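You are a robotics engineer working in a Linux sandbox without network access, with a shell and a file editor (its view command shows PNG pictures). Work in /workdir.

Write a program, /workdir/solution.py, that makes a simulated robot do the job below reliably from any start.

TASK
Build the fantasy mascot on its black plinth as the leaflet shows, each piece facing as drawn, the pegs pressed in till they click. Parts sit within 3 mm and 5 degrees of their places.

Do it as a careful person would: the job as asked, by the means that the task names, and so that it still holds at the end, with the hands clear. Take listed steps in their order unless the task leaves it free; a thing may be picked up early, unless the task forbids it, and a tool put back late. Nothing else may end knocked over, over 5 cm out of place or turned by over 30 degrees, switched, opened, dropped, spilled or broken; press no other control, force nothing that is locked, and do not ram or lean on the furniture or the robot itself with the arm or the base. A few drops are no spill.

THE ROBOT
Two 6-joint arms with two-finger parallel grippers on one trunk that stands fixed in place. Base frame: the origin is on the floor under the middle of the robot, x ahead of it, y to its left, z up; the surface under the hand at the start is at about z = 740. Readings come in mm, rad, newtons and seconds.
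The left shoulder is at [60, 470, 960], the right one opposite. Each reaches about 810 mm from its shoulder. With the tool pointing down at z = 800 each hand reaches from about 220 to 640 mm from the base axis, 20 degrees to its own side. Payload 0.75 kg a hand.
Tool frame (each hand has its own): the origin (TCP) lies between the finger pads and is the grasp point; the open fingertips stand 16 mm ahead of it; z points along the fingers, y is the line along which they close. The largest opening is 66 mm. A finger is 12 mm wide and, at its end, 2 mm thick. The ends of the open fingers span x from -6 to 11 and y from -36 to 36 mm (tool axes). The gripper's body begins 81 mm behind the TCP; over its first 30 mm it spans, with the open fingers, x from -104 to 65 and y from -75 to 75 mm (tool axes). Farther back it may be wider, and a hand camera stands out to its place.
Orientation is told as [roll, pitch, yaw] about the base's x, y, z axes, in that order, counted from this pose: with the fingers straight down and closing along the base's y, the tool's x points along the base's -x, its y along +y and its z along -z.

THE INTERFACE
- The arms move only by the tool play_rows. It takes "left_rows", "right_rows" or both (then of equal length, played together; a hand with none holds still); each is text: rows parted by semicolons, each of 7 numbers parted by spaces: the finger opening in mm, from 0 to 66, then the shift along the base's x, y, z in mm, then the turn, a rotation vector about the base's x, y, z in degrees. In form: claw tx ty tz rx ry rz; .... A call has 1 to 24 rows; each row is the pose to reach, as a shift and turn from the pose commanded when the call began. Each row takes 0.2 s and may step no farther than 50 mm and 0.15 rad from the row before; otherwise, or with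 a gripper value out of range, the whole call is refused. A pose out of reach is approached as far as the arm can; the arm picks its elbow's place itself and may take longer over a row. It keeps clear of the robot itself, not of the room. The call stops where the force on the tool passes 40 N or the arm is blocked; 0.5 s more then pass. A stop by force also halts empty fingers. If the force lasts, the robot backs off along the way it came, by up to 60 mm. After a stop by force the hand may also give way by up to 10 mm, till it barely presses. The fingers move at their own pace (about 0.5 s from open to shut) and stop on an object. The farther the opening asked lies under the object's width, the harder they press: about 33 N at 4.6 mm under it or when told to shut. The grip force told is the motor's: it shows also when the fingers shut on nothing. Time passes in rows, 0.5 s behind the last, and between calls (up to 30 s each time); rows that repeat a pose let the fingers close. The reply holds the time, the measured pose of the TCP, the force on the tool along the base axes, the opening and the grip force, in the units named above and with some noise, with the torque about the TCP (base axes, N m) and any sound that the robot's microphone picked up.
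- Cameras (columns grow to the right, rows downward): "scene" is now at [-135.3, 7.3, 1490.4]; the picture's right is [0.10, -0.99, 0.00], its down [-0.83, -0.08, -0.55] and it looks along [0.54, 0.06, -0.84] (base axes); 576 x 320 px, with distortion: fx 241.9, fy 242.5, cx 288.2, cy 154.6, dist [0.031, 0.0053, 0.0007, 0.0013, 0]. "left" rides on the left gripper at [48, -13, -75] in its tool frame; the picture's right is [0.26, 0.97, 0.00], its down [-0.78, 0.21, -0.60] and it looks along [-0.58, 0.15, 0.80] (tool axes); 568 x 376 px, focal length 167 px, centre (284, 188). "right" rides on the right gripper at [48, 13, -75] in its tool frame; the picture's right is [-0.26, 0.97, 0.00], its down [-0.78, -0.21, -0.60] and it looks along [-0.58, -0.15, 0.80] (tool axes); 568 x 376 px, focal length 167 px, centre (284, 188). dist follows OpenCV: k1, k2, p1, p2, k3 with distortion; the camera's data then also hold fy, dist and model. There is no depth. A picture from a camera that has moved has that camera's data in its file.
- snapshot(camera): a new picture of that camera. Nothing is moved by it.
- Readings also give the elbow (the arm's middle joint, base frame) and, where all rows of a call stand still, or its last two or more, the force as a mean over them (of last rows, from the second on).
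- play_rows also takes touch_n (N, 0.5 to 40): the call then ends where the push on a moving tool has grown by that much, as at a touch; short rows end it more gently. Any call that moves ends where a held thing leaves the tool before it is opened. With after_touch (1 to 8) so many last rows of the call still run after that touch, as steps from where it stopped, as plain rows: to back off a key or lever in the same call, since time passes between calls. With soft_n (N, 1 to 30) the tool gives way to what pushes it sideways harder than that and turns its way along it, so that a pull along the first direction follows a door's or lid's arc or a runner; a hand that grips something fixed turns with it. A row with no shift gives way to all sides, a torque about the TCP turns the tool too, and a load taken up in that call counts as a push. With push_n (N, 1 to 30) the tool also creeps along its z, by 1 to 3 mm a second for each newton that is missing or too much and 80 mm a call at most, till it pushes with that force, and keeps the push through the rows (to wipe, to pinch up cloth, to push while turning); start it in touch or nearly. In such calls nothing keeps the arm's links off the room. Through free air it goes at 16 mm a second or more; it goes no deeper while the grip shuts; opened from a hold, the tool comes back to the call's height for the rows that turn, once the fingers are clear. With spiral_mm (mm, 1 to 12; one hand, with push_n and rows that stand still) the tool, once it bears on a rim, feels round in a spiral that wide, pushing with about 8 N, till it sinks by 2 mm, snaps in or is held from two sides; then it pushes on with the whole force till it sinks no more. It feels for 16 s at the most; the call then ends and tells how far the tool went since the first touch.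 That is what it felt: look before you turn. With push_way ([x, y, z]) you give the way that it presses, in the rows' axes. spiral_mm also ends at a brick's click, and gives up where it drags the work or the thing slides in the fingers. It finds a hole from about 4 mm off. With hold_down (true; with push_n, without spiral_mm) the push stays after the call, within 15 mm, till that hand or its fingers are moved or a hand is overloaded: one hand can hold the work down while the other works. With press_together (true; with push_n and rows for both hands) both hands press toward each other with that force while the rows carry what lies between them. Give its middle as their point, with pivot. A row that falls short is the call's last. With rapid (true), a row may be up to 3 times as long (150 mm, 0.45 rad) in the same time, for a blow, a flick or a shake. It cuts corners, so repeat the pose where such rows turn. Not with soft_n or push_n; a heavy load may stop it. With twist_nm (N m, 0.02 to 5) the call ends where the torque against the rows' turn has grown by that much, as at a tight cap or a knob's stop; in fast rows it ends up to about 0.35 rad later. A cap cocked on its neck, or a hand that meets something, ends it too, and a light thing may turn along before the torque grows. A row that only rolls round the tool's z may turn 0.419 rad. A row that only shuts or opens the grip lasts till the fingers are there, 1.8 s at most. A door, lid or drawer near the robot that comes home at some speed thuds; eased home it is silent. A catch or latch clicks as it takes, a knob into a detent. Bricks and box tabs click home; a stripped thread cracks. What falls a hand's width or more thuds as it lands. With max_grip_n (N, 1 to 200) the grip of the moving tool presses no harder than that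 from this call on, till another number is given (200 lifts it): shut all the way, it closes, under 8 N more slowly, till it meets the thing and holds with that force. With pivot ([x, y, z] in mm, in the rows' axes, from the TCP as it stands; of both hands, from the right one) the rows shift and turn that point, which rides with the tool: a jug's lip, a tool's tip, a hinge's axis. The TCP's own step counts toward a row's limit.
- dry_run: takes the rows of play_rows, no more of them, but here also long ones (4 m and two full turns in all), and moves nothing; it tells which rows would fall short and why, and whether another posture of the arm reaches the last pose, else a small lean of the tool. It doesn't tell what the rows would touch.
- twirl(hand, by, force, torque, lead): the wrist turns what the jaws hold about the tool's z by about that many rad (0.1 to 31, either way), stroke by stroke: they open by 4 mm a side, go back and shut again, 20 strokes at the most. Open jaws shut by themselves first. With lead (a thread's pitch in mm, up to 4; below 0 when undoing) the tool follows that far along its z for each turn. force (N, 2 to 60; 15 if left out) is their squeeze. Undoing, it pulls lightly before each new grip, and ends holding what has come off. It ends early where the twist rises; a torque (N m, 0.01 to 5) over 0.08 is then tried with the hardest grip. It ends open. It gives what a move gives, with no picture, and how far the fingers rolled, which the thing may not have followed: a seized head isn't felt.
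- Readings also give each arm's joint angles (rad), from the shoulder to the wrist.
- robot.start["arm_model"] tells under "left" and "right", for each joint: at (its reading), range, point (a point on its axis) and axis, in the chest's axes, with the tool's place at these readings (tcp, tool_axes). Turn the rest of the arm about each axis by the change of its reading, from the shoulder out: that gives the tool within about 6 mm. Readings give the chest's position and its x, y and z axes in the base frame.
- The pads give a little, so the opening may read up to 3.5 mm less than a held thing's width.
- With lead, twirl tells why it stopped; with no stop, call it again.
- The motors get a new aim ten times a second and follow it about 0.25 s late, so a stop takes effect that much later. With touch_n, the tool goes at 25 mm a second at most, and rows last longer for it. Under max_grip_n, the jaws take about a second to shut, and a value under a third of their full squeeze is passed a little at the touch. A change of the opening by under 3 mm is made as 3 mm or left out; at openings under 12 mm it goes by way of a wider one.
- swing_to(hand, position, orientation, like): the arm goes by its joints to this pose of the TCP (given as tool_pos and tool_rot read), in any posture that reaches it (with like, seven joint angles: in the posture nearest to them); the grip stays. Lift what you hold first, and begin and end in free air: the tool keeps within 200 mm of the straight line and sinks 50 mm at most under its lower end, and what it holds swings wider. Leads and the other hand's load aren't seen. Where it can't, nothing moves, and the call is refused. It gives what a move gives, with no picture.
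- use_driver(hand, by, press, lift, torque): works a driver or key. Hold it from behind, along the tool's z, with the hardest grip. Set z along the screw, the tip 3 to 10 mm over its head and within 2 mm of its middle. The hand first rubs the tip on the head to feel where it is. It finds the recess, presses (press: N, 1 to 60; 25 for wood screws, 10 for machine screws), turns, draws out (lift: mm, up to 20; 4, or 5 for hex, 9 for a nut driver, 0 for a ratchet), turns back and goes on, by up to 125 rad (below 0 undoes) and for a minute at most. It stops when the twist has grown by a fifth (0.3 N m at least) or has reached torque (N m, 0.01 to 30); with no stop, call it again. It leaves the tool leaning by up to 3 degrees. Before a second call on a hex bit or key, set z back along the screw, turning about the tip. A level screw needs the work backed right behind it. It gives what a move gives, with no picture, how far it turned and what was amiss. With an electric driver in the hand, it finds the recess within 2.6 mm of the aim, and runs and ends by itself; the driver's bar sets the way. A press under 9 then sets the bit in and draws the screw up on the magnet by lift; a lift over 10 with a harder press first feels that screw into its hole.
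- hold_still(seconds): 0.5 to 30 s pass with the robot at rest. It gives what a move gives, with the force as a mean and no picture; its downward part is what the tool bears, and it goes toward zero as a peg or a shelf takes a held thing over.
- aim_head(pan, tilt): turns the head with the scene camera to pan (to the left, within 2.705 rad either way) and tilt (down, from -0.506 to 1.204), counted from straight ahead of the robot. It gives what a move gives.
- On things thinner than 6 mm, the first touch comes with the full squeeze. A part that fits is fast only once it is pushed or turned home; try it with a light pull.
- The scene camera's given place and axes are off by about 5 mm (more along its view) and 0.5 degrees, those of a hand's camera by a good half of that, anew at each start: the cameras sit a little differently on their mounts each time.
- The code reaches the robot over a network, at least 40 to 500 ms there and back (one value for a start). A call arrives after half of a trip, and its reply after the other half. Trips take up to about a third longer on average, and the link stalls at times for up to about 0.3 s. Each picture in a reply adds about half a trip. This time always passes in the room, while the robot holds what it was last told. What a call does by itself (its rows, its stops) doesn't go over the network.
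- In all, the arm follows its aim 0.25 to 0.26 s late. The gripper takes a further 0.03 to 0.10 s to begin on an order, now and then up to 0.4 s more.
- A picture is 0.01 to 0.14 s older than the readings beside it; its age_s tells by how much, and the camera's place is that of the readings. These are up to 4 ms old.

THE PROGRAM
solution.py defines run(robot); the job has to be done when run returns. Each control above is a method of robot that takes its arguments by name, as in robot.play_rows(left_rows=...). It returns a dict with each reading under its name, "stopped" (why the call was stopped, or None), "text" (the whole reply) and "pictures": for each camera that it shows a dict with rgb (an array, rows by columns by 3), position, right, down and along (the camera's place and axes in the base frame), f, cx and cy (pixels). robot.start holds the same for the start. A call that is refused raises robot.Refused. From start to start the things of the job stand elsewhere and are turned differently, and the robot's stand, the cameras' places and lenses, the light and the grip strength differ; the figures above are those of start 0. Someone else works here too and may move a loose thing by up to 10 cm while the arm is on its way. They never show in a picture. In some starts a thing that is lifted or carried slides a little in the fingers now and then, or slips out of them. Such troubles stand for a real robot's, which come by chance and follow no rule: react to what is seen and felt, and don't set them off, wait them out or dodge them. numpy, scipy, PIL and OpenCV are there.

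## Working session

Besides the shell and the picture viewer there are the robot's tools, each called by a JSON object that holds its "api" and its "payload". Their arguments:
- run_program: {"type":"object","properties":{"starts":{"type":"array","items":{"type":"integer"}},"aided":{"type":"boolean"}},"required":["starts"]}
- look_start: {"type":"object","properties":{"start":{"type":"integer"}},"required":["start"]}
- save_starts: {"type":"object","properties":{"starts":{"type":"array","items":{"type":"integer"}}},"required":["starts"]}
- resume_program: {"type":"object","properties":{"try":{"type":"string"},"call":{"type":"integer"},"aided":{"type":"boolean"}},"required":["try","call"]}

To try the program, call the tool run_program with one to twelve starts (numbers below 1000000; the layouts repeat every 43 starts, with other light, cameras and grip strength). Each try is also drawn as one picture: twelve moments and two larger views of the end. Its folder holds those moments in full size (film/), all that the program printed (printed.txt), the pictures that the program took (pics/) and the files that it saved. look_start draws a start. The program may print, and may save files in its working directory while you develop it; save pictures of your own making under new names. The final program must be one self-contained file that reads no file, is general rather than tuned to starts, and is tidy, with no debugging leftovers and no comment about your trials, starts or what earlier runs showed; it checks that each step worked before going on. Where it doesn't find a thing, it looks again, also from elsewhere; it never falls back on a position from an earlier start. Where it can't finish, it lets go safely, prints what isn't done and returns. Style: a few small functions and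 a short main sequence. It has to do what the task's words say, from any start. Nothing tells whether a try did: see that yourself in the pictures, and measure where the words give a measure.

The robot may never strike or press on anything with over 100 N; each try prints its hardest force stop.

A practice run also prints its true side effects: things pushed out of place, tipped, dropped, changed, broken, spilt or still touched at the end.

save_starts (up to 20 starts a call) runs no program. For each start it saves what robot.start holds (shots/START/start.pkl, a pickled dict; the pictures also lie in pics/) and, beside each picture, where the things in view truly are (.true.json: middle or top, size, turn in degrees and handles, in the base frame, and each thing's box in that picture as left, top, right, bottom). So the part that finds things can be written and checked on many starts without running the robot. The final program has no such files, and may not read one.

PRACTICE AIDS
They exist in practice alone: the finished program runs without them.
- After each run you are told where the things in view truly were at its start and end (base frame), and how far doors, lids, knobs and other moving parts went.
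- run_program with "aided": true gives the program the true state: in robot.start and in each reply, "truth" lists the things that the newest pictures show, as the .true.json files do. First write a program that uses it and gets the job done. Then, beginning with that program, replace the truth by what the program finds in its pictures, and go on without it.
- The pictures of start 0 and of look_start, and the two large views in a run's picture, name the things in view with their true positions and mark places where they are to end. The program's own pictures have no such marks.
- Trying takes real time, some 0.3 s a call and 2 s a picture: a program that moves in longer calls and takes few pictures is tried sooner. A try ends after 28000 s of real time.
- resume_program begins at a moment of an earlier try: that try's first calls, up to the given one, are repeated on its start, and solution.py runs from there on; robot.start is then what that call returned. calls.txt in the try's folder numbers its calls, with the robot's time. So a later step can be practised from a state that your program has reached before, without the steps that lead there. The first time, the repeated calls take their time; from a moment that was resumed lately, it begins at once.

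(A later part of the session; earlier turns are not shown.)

View /workdir/v/a.png

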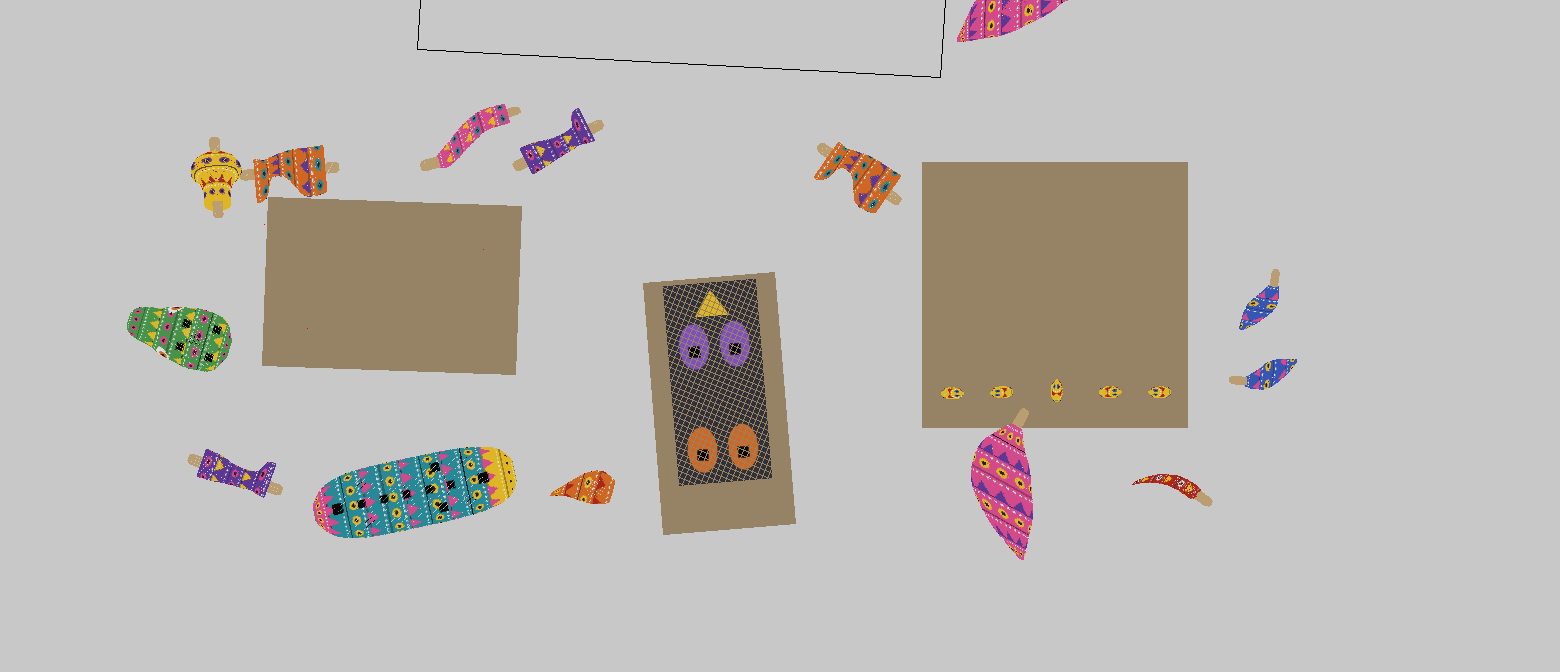

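```bash
cd /workdir && ls && wc -l src/*.py && cat src/s_main.py
```

```text
L
__pycache__
bak
bot.py
build.py
cases.py
collect.py
conv.py
data.py
dev.py
e.py
ed.py
exp.py
exp_drag.py
exp_prep.py
export.py
fake.py
final.py
kfit.py
kin.py
leaf.py
lg
lgs
mb.py
mb2.py
mkdev.py
models
o1.txt
o2.txt
ov.py
pics
ref1.py
replay.py
runs
s1.txt
s2.txt
say.txt
scr.py
seed.py
sfm.py
sheet.py
shots
solution.py
src
start0
stub.py
t.py
t1.py
t10.py
t2.py
t3.py
t4.py
t5.py
t6.py
t7.py
t8.py
t9.py
t_a.py
t_b.py
t_m.py
tcal.py
tcal2.py
tcal3.py
tg.py
tp.py
tru.py
ts.py
tseat.py
tw.py
unw.py
up.py
v
    97 src/a_geo.py
   117 src/b_parts.py
   138 src/c_model.py
   122 src/d_compare.py
    60 src/e_kin.py
   102 src/f_arm.py
    94 src/g_world.py
   173 src/h_view.py
   173 src/i_find.py
   275 src/k_move.py
    65 src/l_survey.py
   255 src/m_search.py
   136 src/n_grasp.py
   170 src/o_plan.py
   256 src/p_hands.py
   279 src/q_seat.py
   366 src/r_free.py
   187 src/s_main.py
  3065 total
# ---------------------------------------------------------------- the job


class Job:
    """A seat that is being filled: the piece for it, the grasps tried so far and the clicks heard before."""

    def __init__(self, world, seat):
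        self.seat, self.thing, self.tried, self.clicks = seat, None, [], world.clicks
        self.picks = self.presses = self.mishaps = 0


def search(world):
    """Sweeps the table, from other places each time, till no piece is lacking."""
    for spread in (10, 40, 60):
        if len(world.things) <= len(SEATS):
            take_stock(world, sweep(world, spread))


def survey(world):
    overview(world)
    sightings = calibrate_arms(world)
    views = sweep(world)
    world.leaflet, world.racks = find_leaflet(views, world.leaflet)[0], find_racks(views)
    world.berths = list(world.racks)
    world.widen(np.vstack(world.decks()))
    take_stock(world, views + [sighting.view for sighting in sightings])
    find_mascot(world)
    search(world)


def hardest(world, seats):
    """The seat that suffers most if the others are filled before it."""
    def drawback(seat, others):
        obstacles = Obstacles(world, coming=[Thing(other.kind, goal_of(world, other)) for other in others if other is not seat])
        return min(seatable(obstacles, arm, seat.kind, grasps_of(seat.kind), goal_of(world, seat), 100).cost.min(initial=50)
                   for arm in world.arms)
    return seats[0] if len(seats) == 1 else max(seats, key=lambda seat: drawback(seat, seats) - drawback(seat, []))


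def loose_of(world, kind):
    return [thing for thing in world.things if thing.kind == kind and not thing.seated]


def fetch(world, job):
    """Picks up a piece for a seat, after making it easier to get at if need be. Returns the arm that holds it."""
    kind, goal = job.seat.kind, goal_of(world, job.seat)
    for count in range(5):
        job.thing, loose = None, loose_of(world, kind)
        if not loose:
            raise Trouble('no %s is to be found' % kind)
        plans = [(*plan, thing) for thing in loose for plan in plan_picks(world, thing, goal, job.tried)]
        _, arm, grasp, hand_overs, thing = min(plans, key=lambda plan: plan[0], default=(0, None, None, 0, loose[0]))
        burden = np.inf if not plans else 2 * job.picks + liftable(
            Obstacles(world, [thing]), arm, thing, grasp._replace(cost=np.zeros(1)), 1).cost.sum()
        cost, job.thing, deed = best_move(world, thing, job.mishaps) if burden > 9 and count < 4 else (np.inf, thing, None)
        say('BURDEN', burden, cost, describe(thing), deed and (deed.func.__name__, deed.args[1].name, job.thing.kind)) if burden > 6 else 0  # DEV
        if cost + 4 >= burden:
            break
        deed()
        job.picks = 0
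    if not plans:
        raise Trouble('no hand can get at the %s' % kind)
    say('PLAN', kind, job.seat.place, arm.name, hand_overs, 'burden %.1f' % burden, tell(grasp), describe(thing))  # DEV
    job.thing, job.picks, job.mishaps = thing, job.picks + 1, 0
    job.tried.append(grasp.G[0])
    pick(world, thing, arm, grasp)
    return arm


def place(world, job):
    """Brings a piece to its seat, puts it in and presses."""
    if holder_of(world) and holder_of(world).load.kind != job.seat.kind:
        lay_down(world, holder_of(world))
    arm = holder_of(world) or fetch(world, job)
    job.thing = arm.load
    arm = bring(world, arm, goal_of(world, job.seat), job.tried, 3 * job.mishaps)
    insert(world, arm, job.seat)
    if world.clicks == job.clicks:
        job.tried.append(inv(arm.grip))
        press_held(world, arm, job.seat, 24)
    if not job.thing.seated and world.clicks == job.clicks:
        raise Trouble('the %s may have missed its hole' % job.seat.kind)
    release(world, arm)


def press_again(world, job):
    spots, job.presses = SPOTS.get(job.seat.kind), job.presses + 1
    if spots:
        poke(world, job.thing, job.seat, spots[(job.presses - 1) % len(spots)])
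    else:
        press_anew(world, job.thing, job.seat, job.tried)


def stands_in_seat(world, job):
    """Whether pictures show the piece in its seat."""
    thing, seat, last, views = job.thing, job.seat, job.thing.T, both_views(world)
    thing.T = goal_of(world, seat)
    seen = measure(world, thing, hosts_of(world, seat), views) or sight_joint(world, thing, seat, views, world.arms)
    say('SEAT', seat.kind, 'clicks', world.clicks - job.clicks, seen, change(goal_of(world, seat), thing.T), (inv(host_of(world, seat).T) @ thing.T)[:3, 3].round(1), 'to plinth', change(world.plinth.T, thing.T))  # DEV
    thing.seated = seen and entered(thing, goal_of(world, seat))
    if not seen:
        thing.T = last
    return thing.seated


def set_plinth(world, T):
    before, world.plinth.T = world.plinth.T, T
    move_mascot(world, [world.plinth], before)


def find_mascot(world):
    """Measures anew where the mascot stands."""
    anchor, before = [thing for thing in assembly(world) if is_level(thing)][-1], world.plinth.T
    views = views_of(world, anchor.middle, (190, 260))
    if match_host(world, anchor, views):
        return
    for near in (before, None):
        set_plinth(world, find_plinth(views, near)[0])
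        if match_host(world, anchor, views):
            return
    set_plinth(world, before)


def recover(world, job):
    """Takes the hands out of the way and finds out how things stand."""
    thing, job.mishaps = job.thing, job.mishaps + 1
    near = thing and norm(thing.middle - apply(goal_of(world, job.seat), middle_of(thing.kind))) < 60
    clear_hands(world, job.mishaps < 3 and thing and thing.kind == job.seat.kind)
    if near:
        thing.seated = False
        find_mascot(world)
    if thing in world.things and not holder_of(world) and not (near and stands_in_seat(world, job)):
        job.thing = None
        find_again(world, thing)
    if lacking(world, job.seat.kind):
        search(world)


def pressed_home(world, job):
    """Whether a piece that stands in its seat needs no more pressing."""
    return world.clicks > job.clicks or job.seat.kind == 'body'


def fill(world, seat):
    """Fills a seat; after a mishap it goes on from how things stand. Tells whether the piece is pressed home."""
    job = Job(world, seat)
    for _ in range(20):
        try:
            if not (job.thing and job.thing.seated):
                place(world, job)
            elif pressed_home(world, job) or job.presses > 6:
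                return pressed_home(world, job)
            else:
                press_again(world, job)
            if not stands_in_seat(world, job):
                raise Trouble('the %s is not in its seat' % seat.kind)
        except (Trouble, ValueError):
            trouble_dump(world, sys.exc_info()[1])  # DEV
            with suppress(Trouble, ValueError):
                recover(world, job)
            if not job.thing and not loose_of(world, seat.kind):
                raise Trouble('no %s is to be found' % seat.kind) from None
    raise Trouble('the %s could not be fitted' % seat.kind)


def build(world):
    """Follows the leaflet step by step."""
    for step in STEPS:
        seats = list(step)
        while seats:
            seat = hardest(world, seats)
            seats.remove(seat)
            if not fill(world, seat):
                print('Not done: the %s stands in its seat, but no click was heard.' % seat.kind)


def run(robot):
    world = World(robot)
    try:
        survey(world)
        clear_site(world)
        build(world)
    except (Trouble, ValueError) as trouble:
        fitted = sum(thing.seated for thing in world.things)
        print('Not done: %s, so only %d of the %d pieces are fitted.' % (trouble, fitted, len(SEATS)))
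    if world.things:
        clear_hands(world)
```

```bash
cd /workdir && cat src/l_survey.py && cat src/m_search.py
```

```text
# ---------------------------------------------------------------- getting to know the room


def overview(world):
    """Finds the plinth and the leaflet with the head's camera."""
    for arm in world.arms:
        arm.resync()
    for pan, tilt in ((0, .75), (.15, .85), (-.15, .65)):
        with suppress(Stopped):
            follow({arm: np.array([arm.q, home(arm)]) for arm in world.arms})
        world.call('aim_head', pan=pan, tilt=tilt)
        view = snapshot(world, 'scene')
        (plinth, plinth_score), (leaflet, leaflet_score) = find_plinth([view]), find_leaflet([view])
        if min(plinth_score, leaflet_score) > .7:
            world.things, world.leaflet = [Thing('plinth', plinth)], leaflet
            return
    raise Trouble('the plinth or the leaflet is not to be seen')


def calibrate_arms(world):
    """Each hand looks at the plinth from postures that differ as much as they can."""
    sightings = []
    for arm in world.arms:
        visited, count = [arm.q], 0
        while count < 7 and len(visited) < 18:
            q, _ = viewpoints(Obstacles(world), arm, world.plinth.T[:3, 3], (230, 330) if count < 2 else (200, 300), .8)
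            q = q[(placed(arm.pose_at(q), hand_balls(66.))[..., 2].min(1) > 885) & (np.abs(q[:, [3, 5]]).max(1) < 2.2)]
            news = np.min([norm((q - old) * [3, 3, 3, 1, 1.5, .6]) for old in visited], 0)
            visited.append(q[np.argmax(news - .08 * effort(q, arm.q))])
            with suppress(Trouble):
                travel(world, arm, visited[-1])
            found = sighting(snapshot(world, arm.name), world.plinth)
            if found:
                sightings, count = sightings + [found], count + 1
                errors = calibrate(world, sightings)
        if count < 4:
            raise Trouble('the %s hand could not be calibrated' % arm.name)
        with suppress(Trouble):
            travel(world, arm, home(arm))
        say('calibration', len(visited) - 1, errors.round(1), arm.offset, arm.mount, world.plinth.T[:3, 3])  # DEV
    return sightings


def sweep(world, spread=0):
    """Pictures of the whole table: each hand scans its half, first across and then outward."""
    stations = [(430, y, .25, -np.pi / 2) for y in (560, 465, 380, 300, 220, 130)]
    stations += [(x, y, (x - 220) / 520, 0) for x, y in ((500, 170), (430, 150), (360, 150), (290, 150),
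                                                        (290, 420), (370, 420), (450, 420), (520, 420))]
    views = []
    for x, y, tilt, roll in stations + RANDOM.uniform([-1, 0, -.003, -.01], [1, 1, .003, .01], (len(stations), 4)) * spread:
        ways = {}
        for arm in world.arms:
            obstacles = Obstacles(world, [arm.load])
            R = spin(1, -tilt) @ DOWN @ spin(2, roll * arm.side)
            q = arm.joints_for(pose(R, [[x - .3 * up, y * arm.side, 910 + up] for up in (0, 40, 80, 130)]))
            q = q[slack(q) > 0]
            q = q[obstacles.room(arm, q) > 20]
            way = route(obstacles, arm, q[0]) if len(q) else None
            if way is not None:
                ways[arm] = way
        if ways:
            with suppress(Stopped):
                follow(ways)
            views += [snapshot(world, arm.name) for arm in ways]
    return views
# ---------------------------------------------------------------- finding the pieces

PAINTS = ('purple', 'pink', 'yellow', 'orange', 'teal', 'green', 'red', 'blue')
STOCK = {'front leg': 2, 'hind leg': 2, 'spine': 5}
# Ground colour, size of its patch and kinds, in the order of the search.
SORTS = (('teal', 30, ['body']), ('green', 18, ['head']), ('pink', 18, ['left wing', 'right wing']),
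         ('yellow', 14, ['neck']), ('orange', 14, ['hind leg']), ('pink', 14, ['tail']), ('purple', 14, ['front leg']),
         ('orange', 10, ['flame']), ('yellow', 8, ['spine']), ('blue', 10, ['left ear', 'right ear']),
         ('red', 10, ['left horn', 'right horn']))


def lacking(world, kind):
    return STOCK.get(kind, 1) - sum(thing.kind == kind for thing in world.things)


def tint(colours):
    """Colours without their brightness."""
    colours = np.asarray(colours, np.float32)
    return colours / (colours.sum(-1, keepdims=True) + 20)


class Mask:
    """What a view shows of coloured things that are not yet accounted for."""

    def __init__(self, view):
        world = view.world
        self.view, self.front = view, view.front(world.things)
        self.open = self.front.copy()
        for thing in world.things[1:]:
            self.account_for(thing)
        painted = [box((-98, -70), (-17, 17), [0]), box((-70, -27), (-32, 32), [0]), box((16, 59), (-32, 32), [0])]
        eye = apply(inv(world.plinth.T), view.C[:3, 3])
        painted += [box([np.sign(eye[0]) * 105], (-57, 57), (2, -24))] * int(abs(eye[0]) > 105)
        painted += [box((-107, 107), [np.sign(eye[1]) * 55], (2, -24))] * int(abs(eye[1]) > 55)
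        face = apply(world.leaflet, leaflet_face())
        for corners in [apply(world.plinth.T, area) for area in painted] + [face[view.project(face)[1] > 10]]:
            view.fill(self.open, corners, 0)
        mask, self.paint = view.paint()
        self.paint[mask > 0] = norm(tint(view.level(1)[mask > 0])[:, None] - tint([COLOUR[p] for p in PAINTS])).argmin(1) + 2

    def account_for(self, thing):
        depth = np.full_like(self.front, 1e4)
        self.view.cover(depth, thing)
        self.open[depth < 1e4] = 0
        np.minimum(self.front, depth, out=self.front)

    def shows(self, points):
        """Which points lie in the open, and the paint that shows there: 0 for none, 1 for a dull one."""
        uv, depth = self.view.project(points)
        h, w = self.open.shape
        u, v = np.moveaxis(np.clip(uv.round(), 0, [w - 1, h - 1]).astype(int), -1, 0)
        return (depth > 30) & (u % (w - 1) > 0) & (v % (h - 1) > 0) & (self.open[v, u] > depth - 3), self.paint[v, u]

    def maps(self):
        """The distance from the patches with its slope, and their tints."""
        patches, mask = np.minimum(self.paint, 1), (self.paint > 1).astype(np.float32)
        outside, inside = (cv2.distanceTransform(m, cv2.DIST_L2, 3) for m in (1 - patches, patches))
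        gap = blur(outside - inside + patches - .5, .8)
        tints = tint(blur(self.view.level(1) * mask[..., None], 2) / (blur(mask, 2)[..., None] + .01))
        return np.dstack([gap, *np.gradient(gap)[::-1]]).astype(np.float32), tints


def paint_shares(masks, points):
    """For points in the room, how well the views agree that they are coloured, and on which paint."""
    hits = np.zeros((len(points), len(PAINTS) + 2), np.float32)
    for mask in masks:
        rays = mask.view.C[:3, 3] - points
        i = np.flatnonzero(norm(rays) < np.minimum(420, 2 * rays[:, 2]))
        seen, paint = mask.shows(points[i])
        hits[i[seen], paint[seen]] += 1
    looks = hits.sum(1) + .3
    return (looks > 2) * (1 - (hits[:, 0] + .3) / looks), hits[:, 2:] / looks[:, None]


def find_clutter(world, masks):
    """Points that are coloured in nearly all views and that have support."""
    points, grid = [], table_grid(3., TABLE)
    heights = np.min([beyond(planes, grid) for planes in world.blocks()], 0)
    support, decks = heights > 5, heights < 5
    for z in range(745, 860, 7):
        grid[..., 2] = z
        tested = support | decks if DECK < z < DECK + 15 else support & (~decks | (z > DECK))
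        solid = np.zeros(grid.shape[:2], np.uint8)
        solid[tested] = paint_shares(masks, grid[tested])[0] > .6
        points.append(grid[solid > 0])
        support = support if z < 750 else grow(solid, 7) > 0
    return np.vstack(points)


def densest(points, shares, size):
    """The middle of the strongest patch of about a size among weighted points, and its strength."""
    if not shares.any():
        return None, 0
    picks = points[RANDOM.choice(len(points), 150, p=shares / shares.sum())]
    for _ in range(3):
        pull = np.exp(-cdist(picks, points[shares > 0], 'sqeuclidean') / (2 * size ** 2)) * shares[shares > 0]
        picks = pull @ points[shares > 0] / (pull.sum(1, keepdims=True) + 1e-9)
    return picks[pull.sum(1).argmax()], pull.sum(1).max()


@lru_cache
def sketch(kind):
    """A few rings of points round a piece's middle, their normals and their mean tints."""
    part = part_of(kind)
    grid = skin(part, np.linspace(0, 1, 28)[:, None], np.linspace(0, part['repeats'], 25)[None] - part['repeats'] / 48)
    points, normals = (a.reshape(27, 24, 3)[[0, 3, 6, 9, 13, 17, 20, 23, 26], ::2].reshape(-1, 3) for a in facets(grid))
    fine, _, colours = cloud(kind, 1.5)
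    near = cKDTree(fine).query(points, 40)[1]
    coloured = vivid(colours[None])[0][near][..., None]
    tints = tint((colours[near] * coloured).sum(1) / (coloured.sum(1) + .01))
    return (points - middle_of(kind)).astype(np.float32), unit(normals).astype(np.float32), tints


@lru_cache
def hull_of(kind):
    points = cloud(kind, 4.)[0] - middle_of(kind)
    return points[ConvexHull(points).vertices]


@lru_cache
def rest_attitudes(kind):
    """Orientations in which a piece can lie or stand."""
    faces = ConvexHull(hull_of(kind)).equations
    ups = [UP]
    for down in faces[np.argsort(-faces[:, 3]), :3]:
        if len(ups) < 6 and max(np.array(ups) @ -down) < .8:
            ups.append(-down)
    lying = [Rotation.align_vectors([UP], [up])[0].as_matrix() for up in ups]
    return (spin(2, np.arange(16) * np.pi / 8)[:, None] @ np.array(lying)).reshape(-1, 3, 3)


def trace(kind, masks, maps, R, p, level):
    """How badly poses of a piece's middle match the coloured patches, and steps toward a better match."""
    points, normals, tints = sketch(kind)
    arms, normals = (a @ np.swapaxes(R, 1, 2).astype(np.float32) for a in (points, normals))
    costs, rows = 0, []
    for mask, (gaps, colours) in zip(masks, maps):
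        C = mask.view.C.astype(np.float32)
        rays = arms + (p - C[:3, 3])[:, None].astype(np.float32)
        X = rays @ C[:3, :3]
        facing = ((rays * normals).sum(2) < 0).reshape(-1, 9, 12)
        rim = (facing & ~(np.roll(facing, 1, 2) & np.roll(facing, -1, 2))).reshape(X.shape[:2])
        depth = np.maximum(X[..., 2:], 5)
        uv = (X[..., :2] / depth * mask.view.f + mask.view.centre - .5).astype(np.float32)
        gap, front, colour = (cv2.remap(a, uv, None, cv2.INTER_LINEAR) for a in (gaps, mask.open, colours))
        seen, slope, gap = front > X[..., 2] - 3, gap[..., 1:], gap[..., 0] * depth[..., 0] / mask.view.f
        gap = np.where(gap > 0, gap, np.minimum(gap + .7, 0) * rim)
        off = np.minimum(((colour - tints) ** 2).sum(2) * 120, 6) * facing.reshape(gap.shape)
        costs += np.where(seen, np.clip(gap, -4, 7) ** 2 + off, 6).mean(1) / len(masks)
        slope = np.dstack([slope, -(slope * X[..., :2] / depth).sum(2)]) @ C[:3, :3].T
        trust = seen * (rim | (gap > 0)) / np.sqrt(1 + (gap / np.where(gap > 0, 6, 3)) ** 2)
        rows.append(np.dstack([slope, np.cross(arms, slope), gap]) * trust[..., None])
    rows = np.concatenate(rows, 1).astype(np.float32)
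    H = np.swapaxes(rows, 1, 2) @ rows
    damping = weight(.5, 1 / length_of(kind)) + np.diag([0, 0, 0, 1e9, 1e9, 0]) * level
    return costs, -np.linalg.solve(H[:, :6, :6] + damping, H[:, :6, 6:])[..., 0]


def guesses(kind, masks, maps, place, level):
    """Poses of a piece near a place that match the patches; with level, only poses of rest."""
    R = rest_attitudes(kind) if level else np.r_[rest_attitudes(kind), Rotation.random(70, RANDOM).as_matrix()]
    p = place + RANDOM.normal(size=(len(R), 3)) * length_of(kind) * .04
    for breadth in (100, 100, 50, 30, 20, 12, 4) if level else (170, 170, 100, 70, 50, 40, 30, 25, 20, 8):
        lowest = p[:, 2] + (R[:, 2] @ hull_of(kind).T).min(1)
        p[:, 2] += np.clip(lowest, TABLE - 2, DECK + 2) - lowest
        costs, steps = trace(kind, masks, maps, R, p, level)
        order, best = np.argsort(costs), []
        while len(order) and len(best) < breadth:
            best.append(order[0])
            order = order[(R[order] * R[order[0]]).sum((1, 2)) < 1 + 2 * np.cos(.35)]
        R, p = turn(1.3 * steps[best, 3:]) @ R[best], p[best] + 1.3 * steps[best, :3]
    return pose(R, p - R @ middle_of(kind))[costs[best] < min(1.5 * costs.min() + 1.5, 8)]


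def best_views(masks, place, count):
    """The masks that show a place best: unhidden, near and from different sides; and how near each one is worth."""
    around = place + box((-20, 0, 20), (-20, 0, 20), (4, 14))
    rays = place - np.array([mask.view.C[:3, 3] for mask in masks])
    worth = np.array([mask.shows(around)[0].mean() ** 2 for mask in masks]) / norm(rays)
    chosen = {}
    while len(chosen) < count and worth.max() > 4e-4:
        chosen[masks[worth.argmax()]] = 1 / worth.max()
        worth = worth * np.minimum(norm(unit(rays) - unit(rays[worth.argmax()])) * 2.5, 1)
    return chosen


def stands_out(thing, masks):
    """Whether a piece rests on something and covers patches that nothing else accounts for."""
    points = apply(thing.T, sketch(thing.kind)[0] * .85 + middle_of(thing.kind))
    shares = [np.mean(np.logical_and(*mask.shows(points))) for mask in masks]
    thing.shares = np.round(shares, 2)  # DEV
    return TABLE - 6 < thing.points(4.)[:, 2].min() < DECK + 5 and max(shares) > .6


def twin(thing):
    """The mirrored kind of piece, lying as nearly as it can like this one."""
    side, name = thing.kind.split()
    flat = np.linalg.svd(sketch(thing.kind)[0], full_matrices=False)[2][2]
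    mirror = pose(np.eye(3) - 2 * np.outer(flat, flat), 2 * flat * (flat @ middle_of(thing.kind)))
    return Thing(('left ' if side == 'right' else 'right ') + name, thing.T @ mirror @ np.diag([1, -1, 1, 1]))


def identify(kinds, masks, place):
    """The piece of one of these kinds that best explains the patch at a place; None if none does."""
    views, fronts, maps = zip(*[(mask.view, mask.front, mask.maps()) for mask in masks])
    things = [Thing(kind, T) for kind in kinds for level in (True, False)
              for T in guesses(kind, masks, maps, place, level)]
    grain = 1 + length_of(kinds[0]) / 80
    for grains, kept in (([1.2] * 3, 3), ([1.2, 1, .8], 1), ([1.2, 1.2, 1, 1, .8, .8], 1)):
        misfits = np.array([fit([[thing]], views, [(10, .3)], grain * np.array(grains), (1.8, .006), fronts).misfit[0]
                            + (not stands_out(thing, masks)) for thing in things])
        say('   ', place.round(), [(things[i].kind, round(float(misfits[i]), 2)) for i in np.argsort(misfits)[:3]]) if kept == 1 else 0  # DEV
        things = [things[i] for i in np.argsort(misfits)[:kept] if misfits[i] < min(.85, misfits.min() + .25)]
        if len(things) == 1 and len(kinds) == 2 and len(grains) == 3:
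            things.append(twin(things[0]))
    return things[0] if things and misfits.min() < .4 else None


def look_closely(world, masks, place, size, count=3):
    """Takes pictures of a place till there are enough near ones, and returns the best masks of it."""
    near = 125 + 2.5 * size
    for _ in range(count):
        good = [mask for mask, worth in best_views(masks, place, count).items() if worth < 1.25 * near]
        if len(good) < count and world.robot:
            sights = [unit(place - mask.view.C[:3, 3]) for mask in good]
            view = look_at(world, world.arms, place, (near - 25, near), sights)
            masks += [Mask(view)] if view else []
    return list(best_views(masks, place, 4))


def take_stock(world, views):
    """Finds the pieces that the world lacks, the large ones first; in a second round also among patches of other colours."""
    masks = [Mask(view) for view in views]
    world.clutter = find_clutter(world, masks)
    for leniency, (paint, size, kinds) in product((0, .3), SORTS):
        tried = [np.zeros(3)]
        while any(lacking(world, kind) for kind in kinds) and len(tried) < 4 + STOCK.get(kinds[0], len(kinds)):
            solid, shares = paint_shares(masks, world.clutter)
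            shares = shares[:, PAINTS.index(paint)] + leniency * shares.sum(1)
            world.clutter, shares = world.clutter[solid > .5], shares[solid > .5]
            place, strength = densest(world.clutter, shares * (cdist(world.clutter, tried).min(1) > 1.5 * size), size)
            if strength < 2:
                break
            tried.append(place)
            chosen = look_closely(world, masks, place, size)
            say(paint, round(strength, 1), np.round(list(best_views(masks, place, 4).values())))  # DEV
            thing = chosen and identify([kind for kind in kinds if lacking(world, kind)], chosen, place)
            if thing:
                world.things.append(thing)
                world.widen(thing.middle[None])
                world.clutter = world.clutter[cKDTree(thing.points()).query(world.clutter)[0] > 6]
                for mask in masks:
                    mask.account_for(thing)
    if len(world.things) > len(SEATS):
        world.clutter = world.clutter[:0]
```

```bash
cd /workdir && cat src/r_free.py
```

```text
# ---------------------------------------------------------------- freeing a piece that is hard to get at

# The middles of the balls of 4 mm radius that stand for a fingertip.
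TIP = np.array([[x, y, z] for x in (1.5, 6.5) for y, z in ((0, 13), (1, 6), (3, -2))])
# How far a rack is shifted to make room for a finger.
NUDGE = 25.


def dot(a, b):
    return (a * b).sum(-1, keepdims=True)


def pushers(arm, openings):
    """The middles of the balls that stand for a hand's fingertips and for what it holds, in the tool's frame."""
    balls = TIP + np.multiply.outer(openings, [[0, .5, 0]])
    parts = [balls, balls * [1, -1, 1]]
    if arm.load:
        points, normals = cloud(arm.load.kind, 2.)[:2]
        points = points - 3.5 * unit(normals)
        points = points[np.unique(np.floor(points / [7, 7, 8] + .5), axis=0, return_index=True)[1]]
        parts.append(np.tile(apply(arm.grip, points), (len(openings), 1, 1)))
    return np.concatenate(parts, 1)


def attitudes_at(arm, places):
    """Random bearings, leans, rolls and openings for a hand at places, most of them leaning toward its shoulder."""
    bearings = np.arctan2(470 * arm.side - places[:, 1], 60 - places[:, 0]) + RANDOM.uniform(-1.46, 1.46, len(places)) ** 3
    return np.c_[bearings, RANDOM.uniform([0, -np.pi, -10], [1, np.pi, 50], (len(places), 3))]


def stroking(arm, rows, floor):
    """Rows of x, y, their shifts, bearing, lean, roll and opening as hands on the table, their balls and their strokes."""
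    R = spin(2, rows[:, 4]) @ spin(1, rows[:, 5]) @ DOWN @ spin(2, rows[:, 6])
    openings = np.full(len(rows), arm.opening) if arm.load else rows[:, 7] * (rows[:, 7] > 14)
    balls = apply(pose(R), pushers(arm, openings))
    balls = np.take_along_axis(balls, balls[..., 2:].argsort(1), 1)
    places = np.c_[rows[:, :2] - balls[:, :12, :2].mean(1), floor + 4 - balls[:, 0, 2]]
    hands = Grasps(pose(R, places), openings, 0 * openings, 0 * openings, 3 - 3 * np.cos(rows[:, 5]), 0 * places)
    return hands, balls + places[:, None], np.c_[rows[:, 2:4], np.zeros(len(rows))]


def slid(thing, balls, strokes):
    """The poses in which strokes of balls may leave a piece; what is not known is drawn by chance."""
    points, count = thing.points(1.), len(strokes)
    middle, tree, moves, riding = points.mean(0), cKDTree(points), pose(p=0 * strokes), np.zeros(count, bool)
    friction, radii = RANDOM.uniform(.15, .6, (count, 1)), RANDOM.uniform(.45, .9, (count, 1)) * norm(points[:, :2].std(0))
    balls = balls[:, :16] + RANDOM.normal(size=(count, 1, 3)) * [2, 2, .7]
    for share in np.linspace(0, 1, 45):
        tips = apply(inv(moves), balls + share * strokes[:, None])
        gaps, nearest = tree.query(tips, distance_upper_bound=4)
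        i = np.flatnonzero((gaps.min(1) < 4) & ~riding)
        j = gaps[i].argmin(1)
        touches = points[nearest[i, j]]
        normals = unit(touches - tips[i, j]) * [1, 1, 0]
        riding[i], normals = norm(normals) < .45, unit(normals)
        ways, swings = np.einsum('nij,ni->nj', moves[i, :3, :3], strokes[i]), np.cross(UP, touches - middle) / radii[i]
        sticking, tangents = ways - swings * dot(swings, ways) / (1 + dot(swings, swings)), np.cross(UP, normals)
        slants = dot(sticking, tangents) / np.maximum(dot(sticking, normals), .1)
        forces = normals + tangents * np.clip(slants, -friction[i], friction[i])
        forces *= (4 - gaps[i, j, None]) / np.maximum(dot(forces + swings * dot(swings, forces), normals), .5)
        moves[i] = moves[i] @ shift(*middle) @ step_pose(np.c_[forces, UP * dot(swings, forces) / radii[i]]) @ shift(*-middle)
    return moves @ thing.T


def hardship(world, obstacles, thing, source=pinches_of):
    """The drawback of the better ways to lift a piece."""
    costs = [liftable(obstacles, arm, thing, source(thing.kind), 60).cost for arm in world.arms]
    return np.sort(np.r_[np.concatenate(costs), 30, 30, 30])[:3] @ [.7, .2, .1]


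def outlook(world, obstacles, thing):
    """A measure for poses of a piece: the drawback of the way that is left to one from which it is easy to lift."""
    moves = upright(RANDOM.normal(size=(1200, 3)) * [1, 1, .02] * RANDOM.uniform(20, 80, (1200, 1)), 0)
    goals = shift(*thing.middle) @ moves @ shift(*-thing.middle) @ thing.T
    goals = goals[room_at(obstacles, thing.kind, goals, 3) > 2][:250]
    drawbacks = [hardship(world, obstacles, Thing(thing.kind, T), grasps_of) for T in goals]
    marks, room = RANDOM.choice(cloud(thing.kind, 4.)[0], 25), room_at(obstacles, thing.kind, thing.T, 2)

    def drawback(poses):
        ways = cdist(*(apply(T, marks).reshape(-1, 75) / 5 for T in (poses, goals)))
        places = apply(poses, middle_of(thing.kind))
        jam = np.clip(room - room_at(obstacles, thing.kind, poses, 2), 0, 6)
        far = np.maximum(remoteness(places) - 660, 0)
        return (ways / 5 + drawbacks).min(1, initial=60) + (far / 20) ** 2 + (jam / 1.5) ** 2 + 2 * peril(places)
    return drawback


def weigh_pushes(world, arm, thing, rows, drawback):
    """The best of rows that tell pushes, their drawbacks, and by how much they are likely to lessen that of the piece."""
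    floor, now = floor_of(thing), drawback(thing.T[None])
    before, after = Obstacles(world, [arm.load]), Obstacles(world, [arm.load, thing])
    hands, balls, strokes = stroking(arm, rows, floor)
    stages = [hands._replace(G=pose(p=share * strokes) @ hands.G) for share in (0, .5, 1)]
    costs, gains = hands.cost + sum(strain(arm, stage, pose(), floor - 6) for stage in stages[::2]), np.zeros(len(rows))
    i = cheapest(costs + RANDOM.uniform(0, 30, len(rows)), 20000)
    n = [np.isfinite(costs).sum()]  # DEV
    for obstacles, moves in ((before, 0 * strokes), (before, -15 * hands.G[:, :3, 2]),
                             *[(after, strokes * k / 6) for k in (6, 3, 5, 4, 2, 1)]):
        moved = balls[i] + moves[i, None]
        i = i[obstacles.gaps(np.concatenate([moved, np.full_like(moved[..., :1], 4)], 2), 2, 0) > .5]
    i = i[:3000]
    n.append(len(i))  # DEV
    for repeats, kept in ((1, 600), (3, 100), (12, 25)):
        if len(i):
            many = np.repeat(i, repeats)
            ends = slid(thing, balls[many], strokes[many])
            found = now - drawback(ends) - 5 * (norm(ends[:, :3, 3] - thing.T[:3, 3]) < 3)
            gains[i] = np.maximum(found, found / 2).reshape(-1, repeats).mean(1)
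            i = i[cheapest(costs[i] / 5 - gains[i], kept)]
        if len(i) and repeats == 1:
            for stage, obstacles in zip(stages, (before, after, after)):
                costs[i] += crowding(obstacles, arm, stage.take(i), pose(), floor)[0]
            i = i[np.isfinite(costs[i])]
            n.append(len(i))  # DEV
    say('    weigh', arm.name, np.array(n), now, gains[i[:2]], costs[i[:2]], rows[i[:1]].round(1))  # DEV
    return rows[i], now + costs[i] / 5 - gains[i], gains[i]


def plan_pushes(world, thing, arms):
    """Ways to push a piece toward a better place, each as its drawback, the piece and the deed."""
    drawback, plans, count = outlook(world, Obstacles(world, [thing, arms[0].load]), thing), [], 50000
    for arm in arms:
        ways = spin(2, RANDOM.uniform(-np.pi, np.pi, count))[:, 0, :2]
        starts = RANDOM.choice(thing.points(), count)[:, :2] - ways * RANDOM.uniform(10, 45, (count, 1))
        rows = np.c_[starts, ways * RANDOM.uniform(25, 85, (count, 1)), attitudes_at(arm, starts)]
        rows, costs, gains = weigh_pushes(world, arm, thing, rows, drawback)
        for spread in (1, .6, .3):
            if len(rows):
                changes = RANDOM.normal(size=(1500, 8)) * [6, 6, 12, 12, .2, .1, .3, 6] * spread
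                rows, costs, gains = weigh_pushes(world, arm, thing, np.r_[rows, RANDOM.choice(rows, 1500) + changes], drawback)
        for i in np.flatnonzero(gains > 1)[:1]:
            deed = partial(push, world, arm, thing, *stroking(arm, rows[[i]], floor_of(thing)))
            plans.append((min(5 + costs[i], 18 + costs[i] / 20), thing, deed))
    return plans


def clear_hands(world, keep=False):
    """Lets go of what stands in the mascot, lays down or keeps what is carried, and takes the hands out of the way."""
    for arm in sorted(world.arms, key=lambda arm: arm.load is not None):
        with suppress(Trouble):
            if arm.load and (arm.load.seated or arm.load is arm.other.load):
                release(world, arm)
            elif arm.load:
                glide(arm, shift(z=RISE) @ arm.tool, pace=.3)
        with suppress(Trouble):
            if arm.load and not (keep and arm.opening > 1.5):
                lay_down(world, arm)
        with suppress(Trouble):
            travel(world, arm, home(arm))


def views_of(world, place, distances):
    views, free = [], [arm for arm in world.arms if not arm.load]
    for _ in range(3):
        sights = [unit(place - view.C[:3, 3]) for view in views]
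        view = look_at(world, free, place, distances, sights) or look_at(world, world.arms, place, distances, sights)
        views += [view] if view else []
    return views


def find_again(world, thing):
    """Looks for a loose piece where it was last, then round that place, then all over the table."""
    views = views_of(world, np.r_[thing.middle[:2], min(thing.middle[2], DECK)], (170, 230))
    if lowest_of(thing)[2] > DECK + 5 or not match(thing, views, (1.2, .004), (4, .1), *leeway(None, thing)):
        world.things = [other for other in world.things if other is not thing]
        take_stock(world, views)
        if lacking(world, thing.kind):
            search(world)


def stroke_table(world, arm, thing, hand, stroke):
    """Lowers the fingertips, or what they hold, onto the table beside a piece and strokes along it."""
    come_to(world, arm, thing, hand._replace(G=inv(thing.T) @ hand.G), floor_of(thing))
    for _ in range(2):
        steer(arm, hand.G[0] @ shift(z=-14), .4)
    glide(arm, hand.G[0], shift(z=-3) @ hand.G[0], pace=.15)
    T = shift(z=arm.tool[2, 3] - hand.G[0, 2, 3]) @ hand.G[0]
    say('  touch', (arm.tool - hand.G[0])[:3, 3].round(1), arm.force)  # DEV
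    glide(arm, T, shift(*stroke) @ T, pace=.15)
    say('  stroked', (arm.tool - T)[:3, 3].round(1), arm.force)  # DEV
    back = shift(*-5 * unit(stroke)) @ arm.tool
    glide(arm, back, back @ shift(z=-BACK), pace=.3)


def push(world, arm, thing, hands, balls, strokes):
    racks = racks_at(world, thing)
    stroke_table(world, arm, thing, hands, strokes[0])
    thing.T = slid(thing, balls, strokes)[0]
    outcome = thing.T  # DEV
    if arm.load:
        fit_load(arm, [snapshot(world, arm.name)])
    for k in {*racks, *racks_at(world, thing)}:
        find_rack(world, k)
    find_again(world, thing)
    now = min(loose_of(world, thing.kind), key=lambda other: norm(other.middle - thing.middle), default=thing)  # DEV
    say('  PUSHED', strokes[0].round(), hands.width, 'expected', describe(Thing(thing.kind, outcome)), 'got', describe(now))  # DEV


def riders_of(world, k):
    """The pieces that stand in or on a rack."""
    return [thing for thing in world.things[1:] if beyond(sides_of(world.racks[k]), lowest_of(thing)) < -5]


def find_rack(world, k):
    """Measures anew where a rack stands; the pieces in it go along."""
    rack, riders = world.racks[k], riders_of(world, k)
    views, before = views_of(world, rack.mean(0), (250, 330)), rack_pose(rack)
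    if len(views) > 1:
        images, sides = [wood_image(view) for view in views], norm(rack[0] - rack[[1, 3]])
        world.racks[k] = settle_rack(views, images, before[:3, 3], sides, place_of(before)[2], 32)
    say('  RACK', change(before, rack_pose(world.racks[k])), len(views), len(riders))  # DEV
    for rider in riders:
        rider.T = rack_pose(world.racks[k]) @ inv(before) @ rider.T


def racks_at(world, thing):
    """The numbers of the racks that a piece lies against, or nearly."""
    return [k for k, rack in enumerate(world.racks) if beyond(sides_of(rack), thing.points(4.)).min() < 15]


def nudge(world, arm, thing, k, hand, stroke):
    """Shifts a rack a little away from a piece."""
    try:
        stroke_table(world, arm, thing, hand, stroke)
    finally:
        find_rack(world, k)
    find_again(world, thing)


def weigh_nudges(world, k, obstacles, foot, inward, contacts):
    """How a rack moves if it is pushed inward at points of its side, and the drawbacks of that."""
    rack, middle = world.racks[k], world.racks[k].mean(0)
    levers = (middle - contacts) @ np.cross(UP, inward)
    swings = levers / (.3 * norm(rack[0] - middle) ** 2)
    ways = NUDGE / (1 + swings * levers)
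    moves = pose(spin(2, swings * ways), middle + np.outer(ways, inward)) @ shift(*-middle)
    rim = np.linspace(rack, np.roll(rack, 1, 0), 40).reshape(-1, 3) - 16 * UP
    strays = norm(apply(moves, rack) - world.berths[k]).mean(1)
    return moves, (short_of(obstacles.gaps(placed(moves, np.c_[rim, np.full(len(rim), 3)]), 3), 3, -8, 3)
                   + short_of(-beyond(sides_of(rack), contacts + 20 * inward), 20, 8, 9)
                   + short_of((apply(moves, foot) - foot) @ inward, 22, 10, 6) + np.where(strays < 32, 0, np.inf))


def facing_rack(arm, contacts, inward):
    """Random poses of the shut hand a little above the table, just short of points of a rack's side."""
    hands = stroking(arm, np.c_[contacts[:, :2], 0 * contacts[:, :2], attitudes_at(arm, contacts) * [1, .7, 1, 0]], TABLE + 9)[0]
    balls = placed(hands.G, hand_balls(0.))
    leads = ((balls[..., :3] - contacts[0]) @ inward + balls[..., 3]).max(1, where=balls[..., 2] < DECK + 3, initial=0)
    return hands._replace(G=pose(p=-np.outer(leads + 6, inward)) @ hands.G)


def plan_nudges(world, thing, k):
    """Ways to shift a rack away from a piece that lies against it, or to clear the rack's way first."""
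    side = max(sides_of(world.racks[k]), key=lambda plane: plane @ [*thing.middle, 1])
    inward, apart, floor, plans = -side[:3], side @ [*thing.middle, 1], floor_of(thing), []
    foot, stroke, riders = thing.middle + apart * inward, (NUDGE + 6) * inward, riders_of(world, k)
    contacts = foot + np.outer(RANDOM.uniform(-110, 110, 3000), np.cross(UP, inward))
    around, after = Obstacles(world, riders), Obstacles(world, [thing])
    del around.solids[k]
    moves, drawbacks = weigh_nudges(world, k, around, foot, inward, contacts)
    for arm in world.arms:
        hands = facing_rack(arm, contacts, inward)
        costs = drawbacks + hands.cost + sum(strain(arm, hands, T, floor - 6) / 3 for T in (pose(), shift(*stroke)))
        chosen = cheapest(costs + RANDOM.uniform(0, 5, len(costs)), 400)
        for obstacles, share in ((Obstacles(world), 0), (around, .4), (around, 1))[:3 * len(chosen)]:
            costs[chosen] += crowding(obstacles, arm, hands.take(chosen), shift(*share * stroke), floor)[0]
        for i in chosen[cheapest(costs[chosen], 1)]:
            after.solids[k], expected = world.blocks()[k] @ inv(moves[i]), apply(moves[i], world.racks[k])
            shoved = [other for other in world.things[1:] if other not in riders + [thing] and not other.seated
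                      and beyond(sides_of(expected), other.points(4.)).min() < 3]
            cost = 9 + costs[i] / 3 + min(hardship(world, after, thing), 12)
            plans.append((cost + 3 * len(shoved), thing, partial(nudge, world, arm, thing, k, hands.take([i]), stroke)))
            plans += [plan for other in shoved for plan in plan_asides(world, other, cost)]
    return plans


def set_aside(world, arm, thing, grasp):
    pick(world, thing, arm, grasp)
    lay_down(world, arm)


def plan_asides(world, thing, drawback):
    """Ways to set a piece down elsewhere, each as its drawback, the piece and the deed."""
    options = {arm: liftable(Obstacles(world, [thing]), arm, thing, pinches_of(thing.kind), 200) for arm in world.arms}
    return [(grasps.cost[i] + drawback, thing, partial(set_aside, world, arm, thing, grasps.take([i])))
            for arm, grasps in options.items() for i in cheapest(grasps.cost, 1)]


def remoteness(places):
    """How far places are from the nearer shoulder."""
    return np.hypot(places[..., 0] - 60, np.abs(places[..., 1]) - 470)


def rake(world, arm, thing, leg, grasp, goal):
    """Draws a piece nearer with a leg that is held by its upper end."""
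    origin = leg.T
    pick(world, leg, arm, grasp)
    arm = bring(world, arm, goal, [], 0)
    for count in range(7):
        thing = min(loose_of(world, thing.kind), key=lambda other: norm(other.middle - thing.middle), default=thing)
        wanted = hardship(world, Obstacles(world, [thing, leg]), thing) > 4
        plans = plan_pushes(world, thing, [arm]) if wanted else []
        if not plans:
            break
        plans[0][2]()
    lay_down(world, bring(world, arm, origin, [], 0))
    find_again(world, leg)
    if not count:
        raise Trouble('there is no way to draw the %s nearer' % thing.kind)


def plan_rakes(world, thing, drawback):
    """Ways to get a leg into a grasp that reaches far toward a piece, each as its drawback, the piece and the deed."""
    shoulder = np.array([60, np.copysign(470, thing.middle[1]), TABLE + 15])
    out = unit((thing.middle - shoulder) * [1, 1, 0])
    goal = pose(spin(2, np.arctan2(-out[1], -out[0])) @ spin(1, .95), shoulder + 765 * out)
    return [(drawback + cost / 10, leg, partial(rake, world, arm, thing, leg, grasp, goal))
            for leg in loose_of(world, 'front leg') + loose_of(world, 'hind leg') if leg is not thing
            for cost, arm, grasp, _ in plan_picks(world, leg, goal)[:1] if cost < 25]


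def best_move(world, thing, misses):
    """The best way to make a piece easier to get at: setting it or a neighbour aside, or pushing it."""
    plans = [(np.inf, thing, None)] + plan_asides(world, thing, 5 + 3 * misses)
    if min(plan[0] for plan in plans) > 10:
        if lowest_of(thing)[2] < TABLE + 8 and not in_rack(world, lowest_of(thing)):
            plans += plan_pushes(world, thing, world.arms)
            plans += [plan for k in racks_at(world, thing) for plan in plan_nudges(world, thing, k)]
            plans += plan_rakes(world, thing, 14 + 2 * misses) if remoteness(thing.middle) > 675 else []
        for other in world.things[1:]:
            apart = norm((other.middle - thing.middle)[:2])
            if other is not thing and not other.seated and apart < 130:
                rest = hardship(world, Obstacles(world, [thing, other]), thing)
                plans += plan_asides(world, other, min(3 + rest, 11 + apart / 6))
    return min(plans, key=lambda plan: plan[0])


def hardest_piece(world, kind):
    """Of the pieces of a kind, the one that will be hardest to get at when its turn comes, and how hard."""
    step = next(step for step in STEPS if any(seat.kind == kind for seat in step))
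    earlier = [seat.kind for seat in SEATS[:SEATS.index(step[0])]] + [kind]
    obstacles = Obstacles(world, [thing for thing in world.things if thing.kind in earlier],
                          coming=blueprint(world)[:SEATS.index(step[-1])])
    found = [(thing, hardship(world, obstacles, thing, grasps_of))
             for thing in loose_of(world, kind) if not in_rack(world, lowest_of(thing))]
    return max(found, key=lambda pair: pair[1], default=(None, 0))


def clear_site(world):
    """Moves the pieces that are hard to get at, while the mascot is not yet in the way."""
    for kind in dict.fromkeys(seat.kind for seat in SEATS):
        misses = 0
        for _ in range(14):
            thing, later = hardest_piece(world, kind)
            cost, moved, deed = best_move(world, thing, misses) if later > 7 else (np.inf, None, None)
            say('SITE', describe(thing), later, cost, deed and (deed.func.__name__, deed.args[1].name, moved.kind)) if later > 7 else 0  # DEV
            if cost > later:
                break
            try:
                deed()
            except (Trouble, ValueError):
                trouble_dump(world, sys.exc_info()[1])  # DEV
                misses += 1
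                clear_hands(world)
                with suppress(Trouble, ValueError):
                    find_again(world, moved)
```

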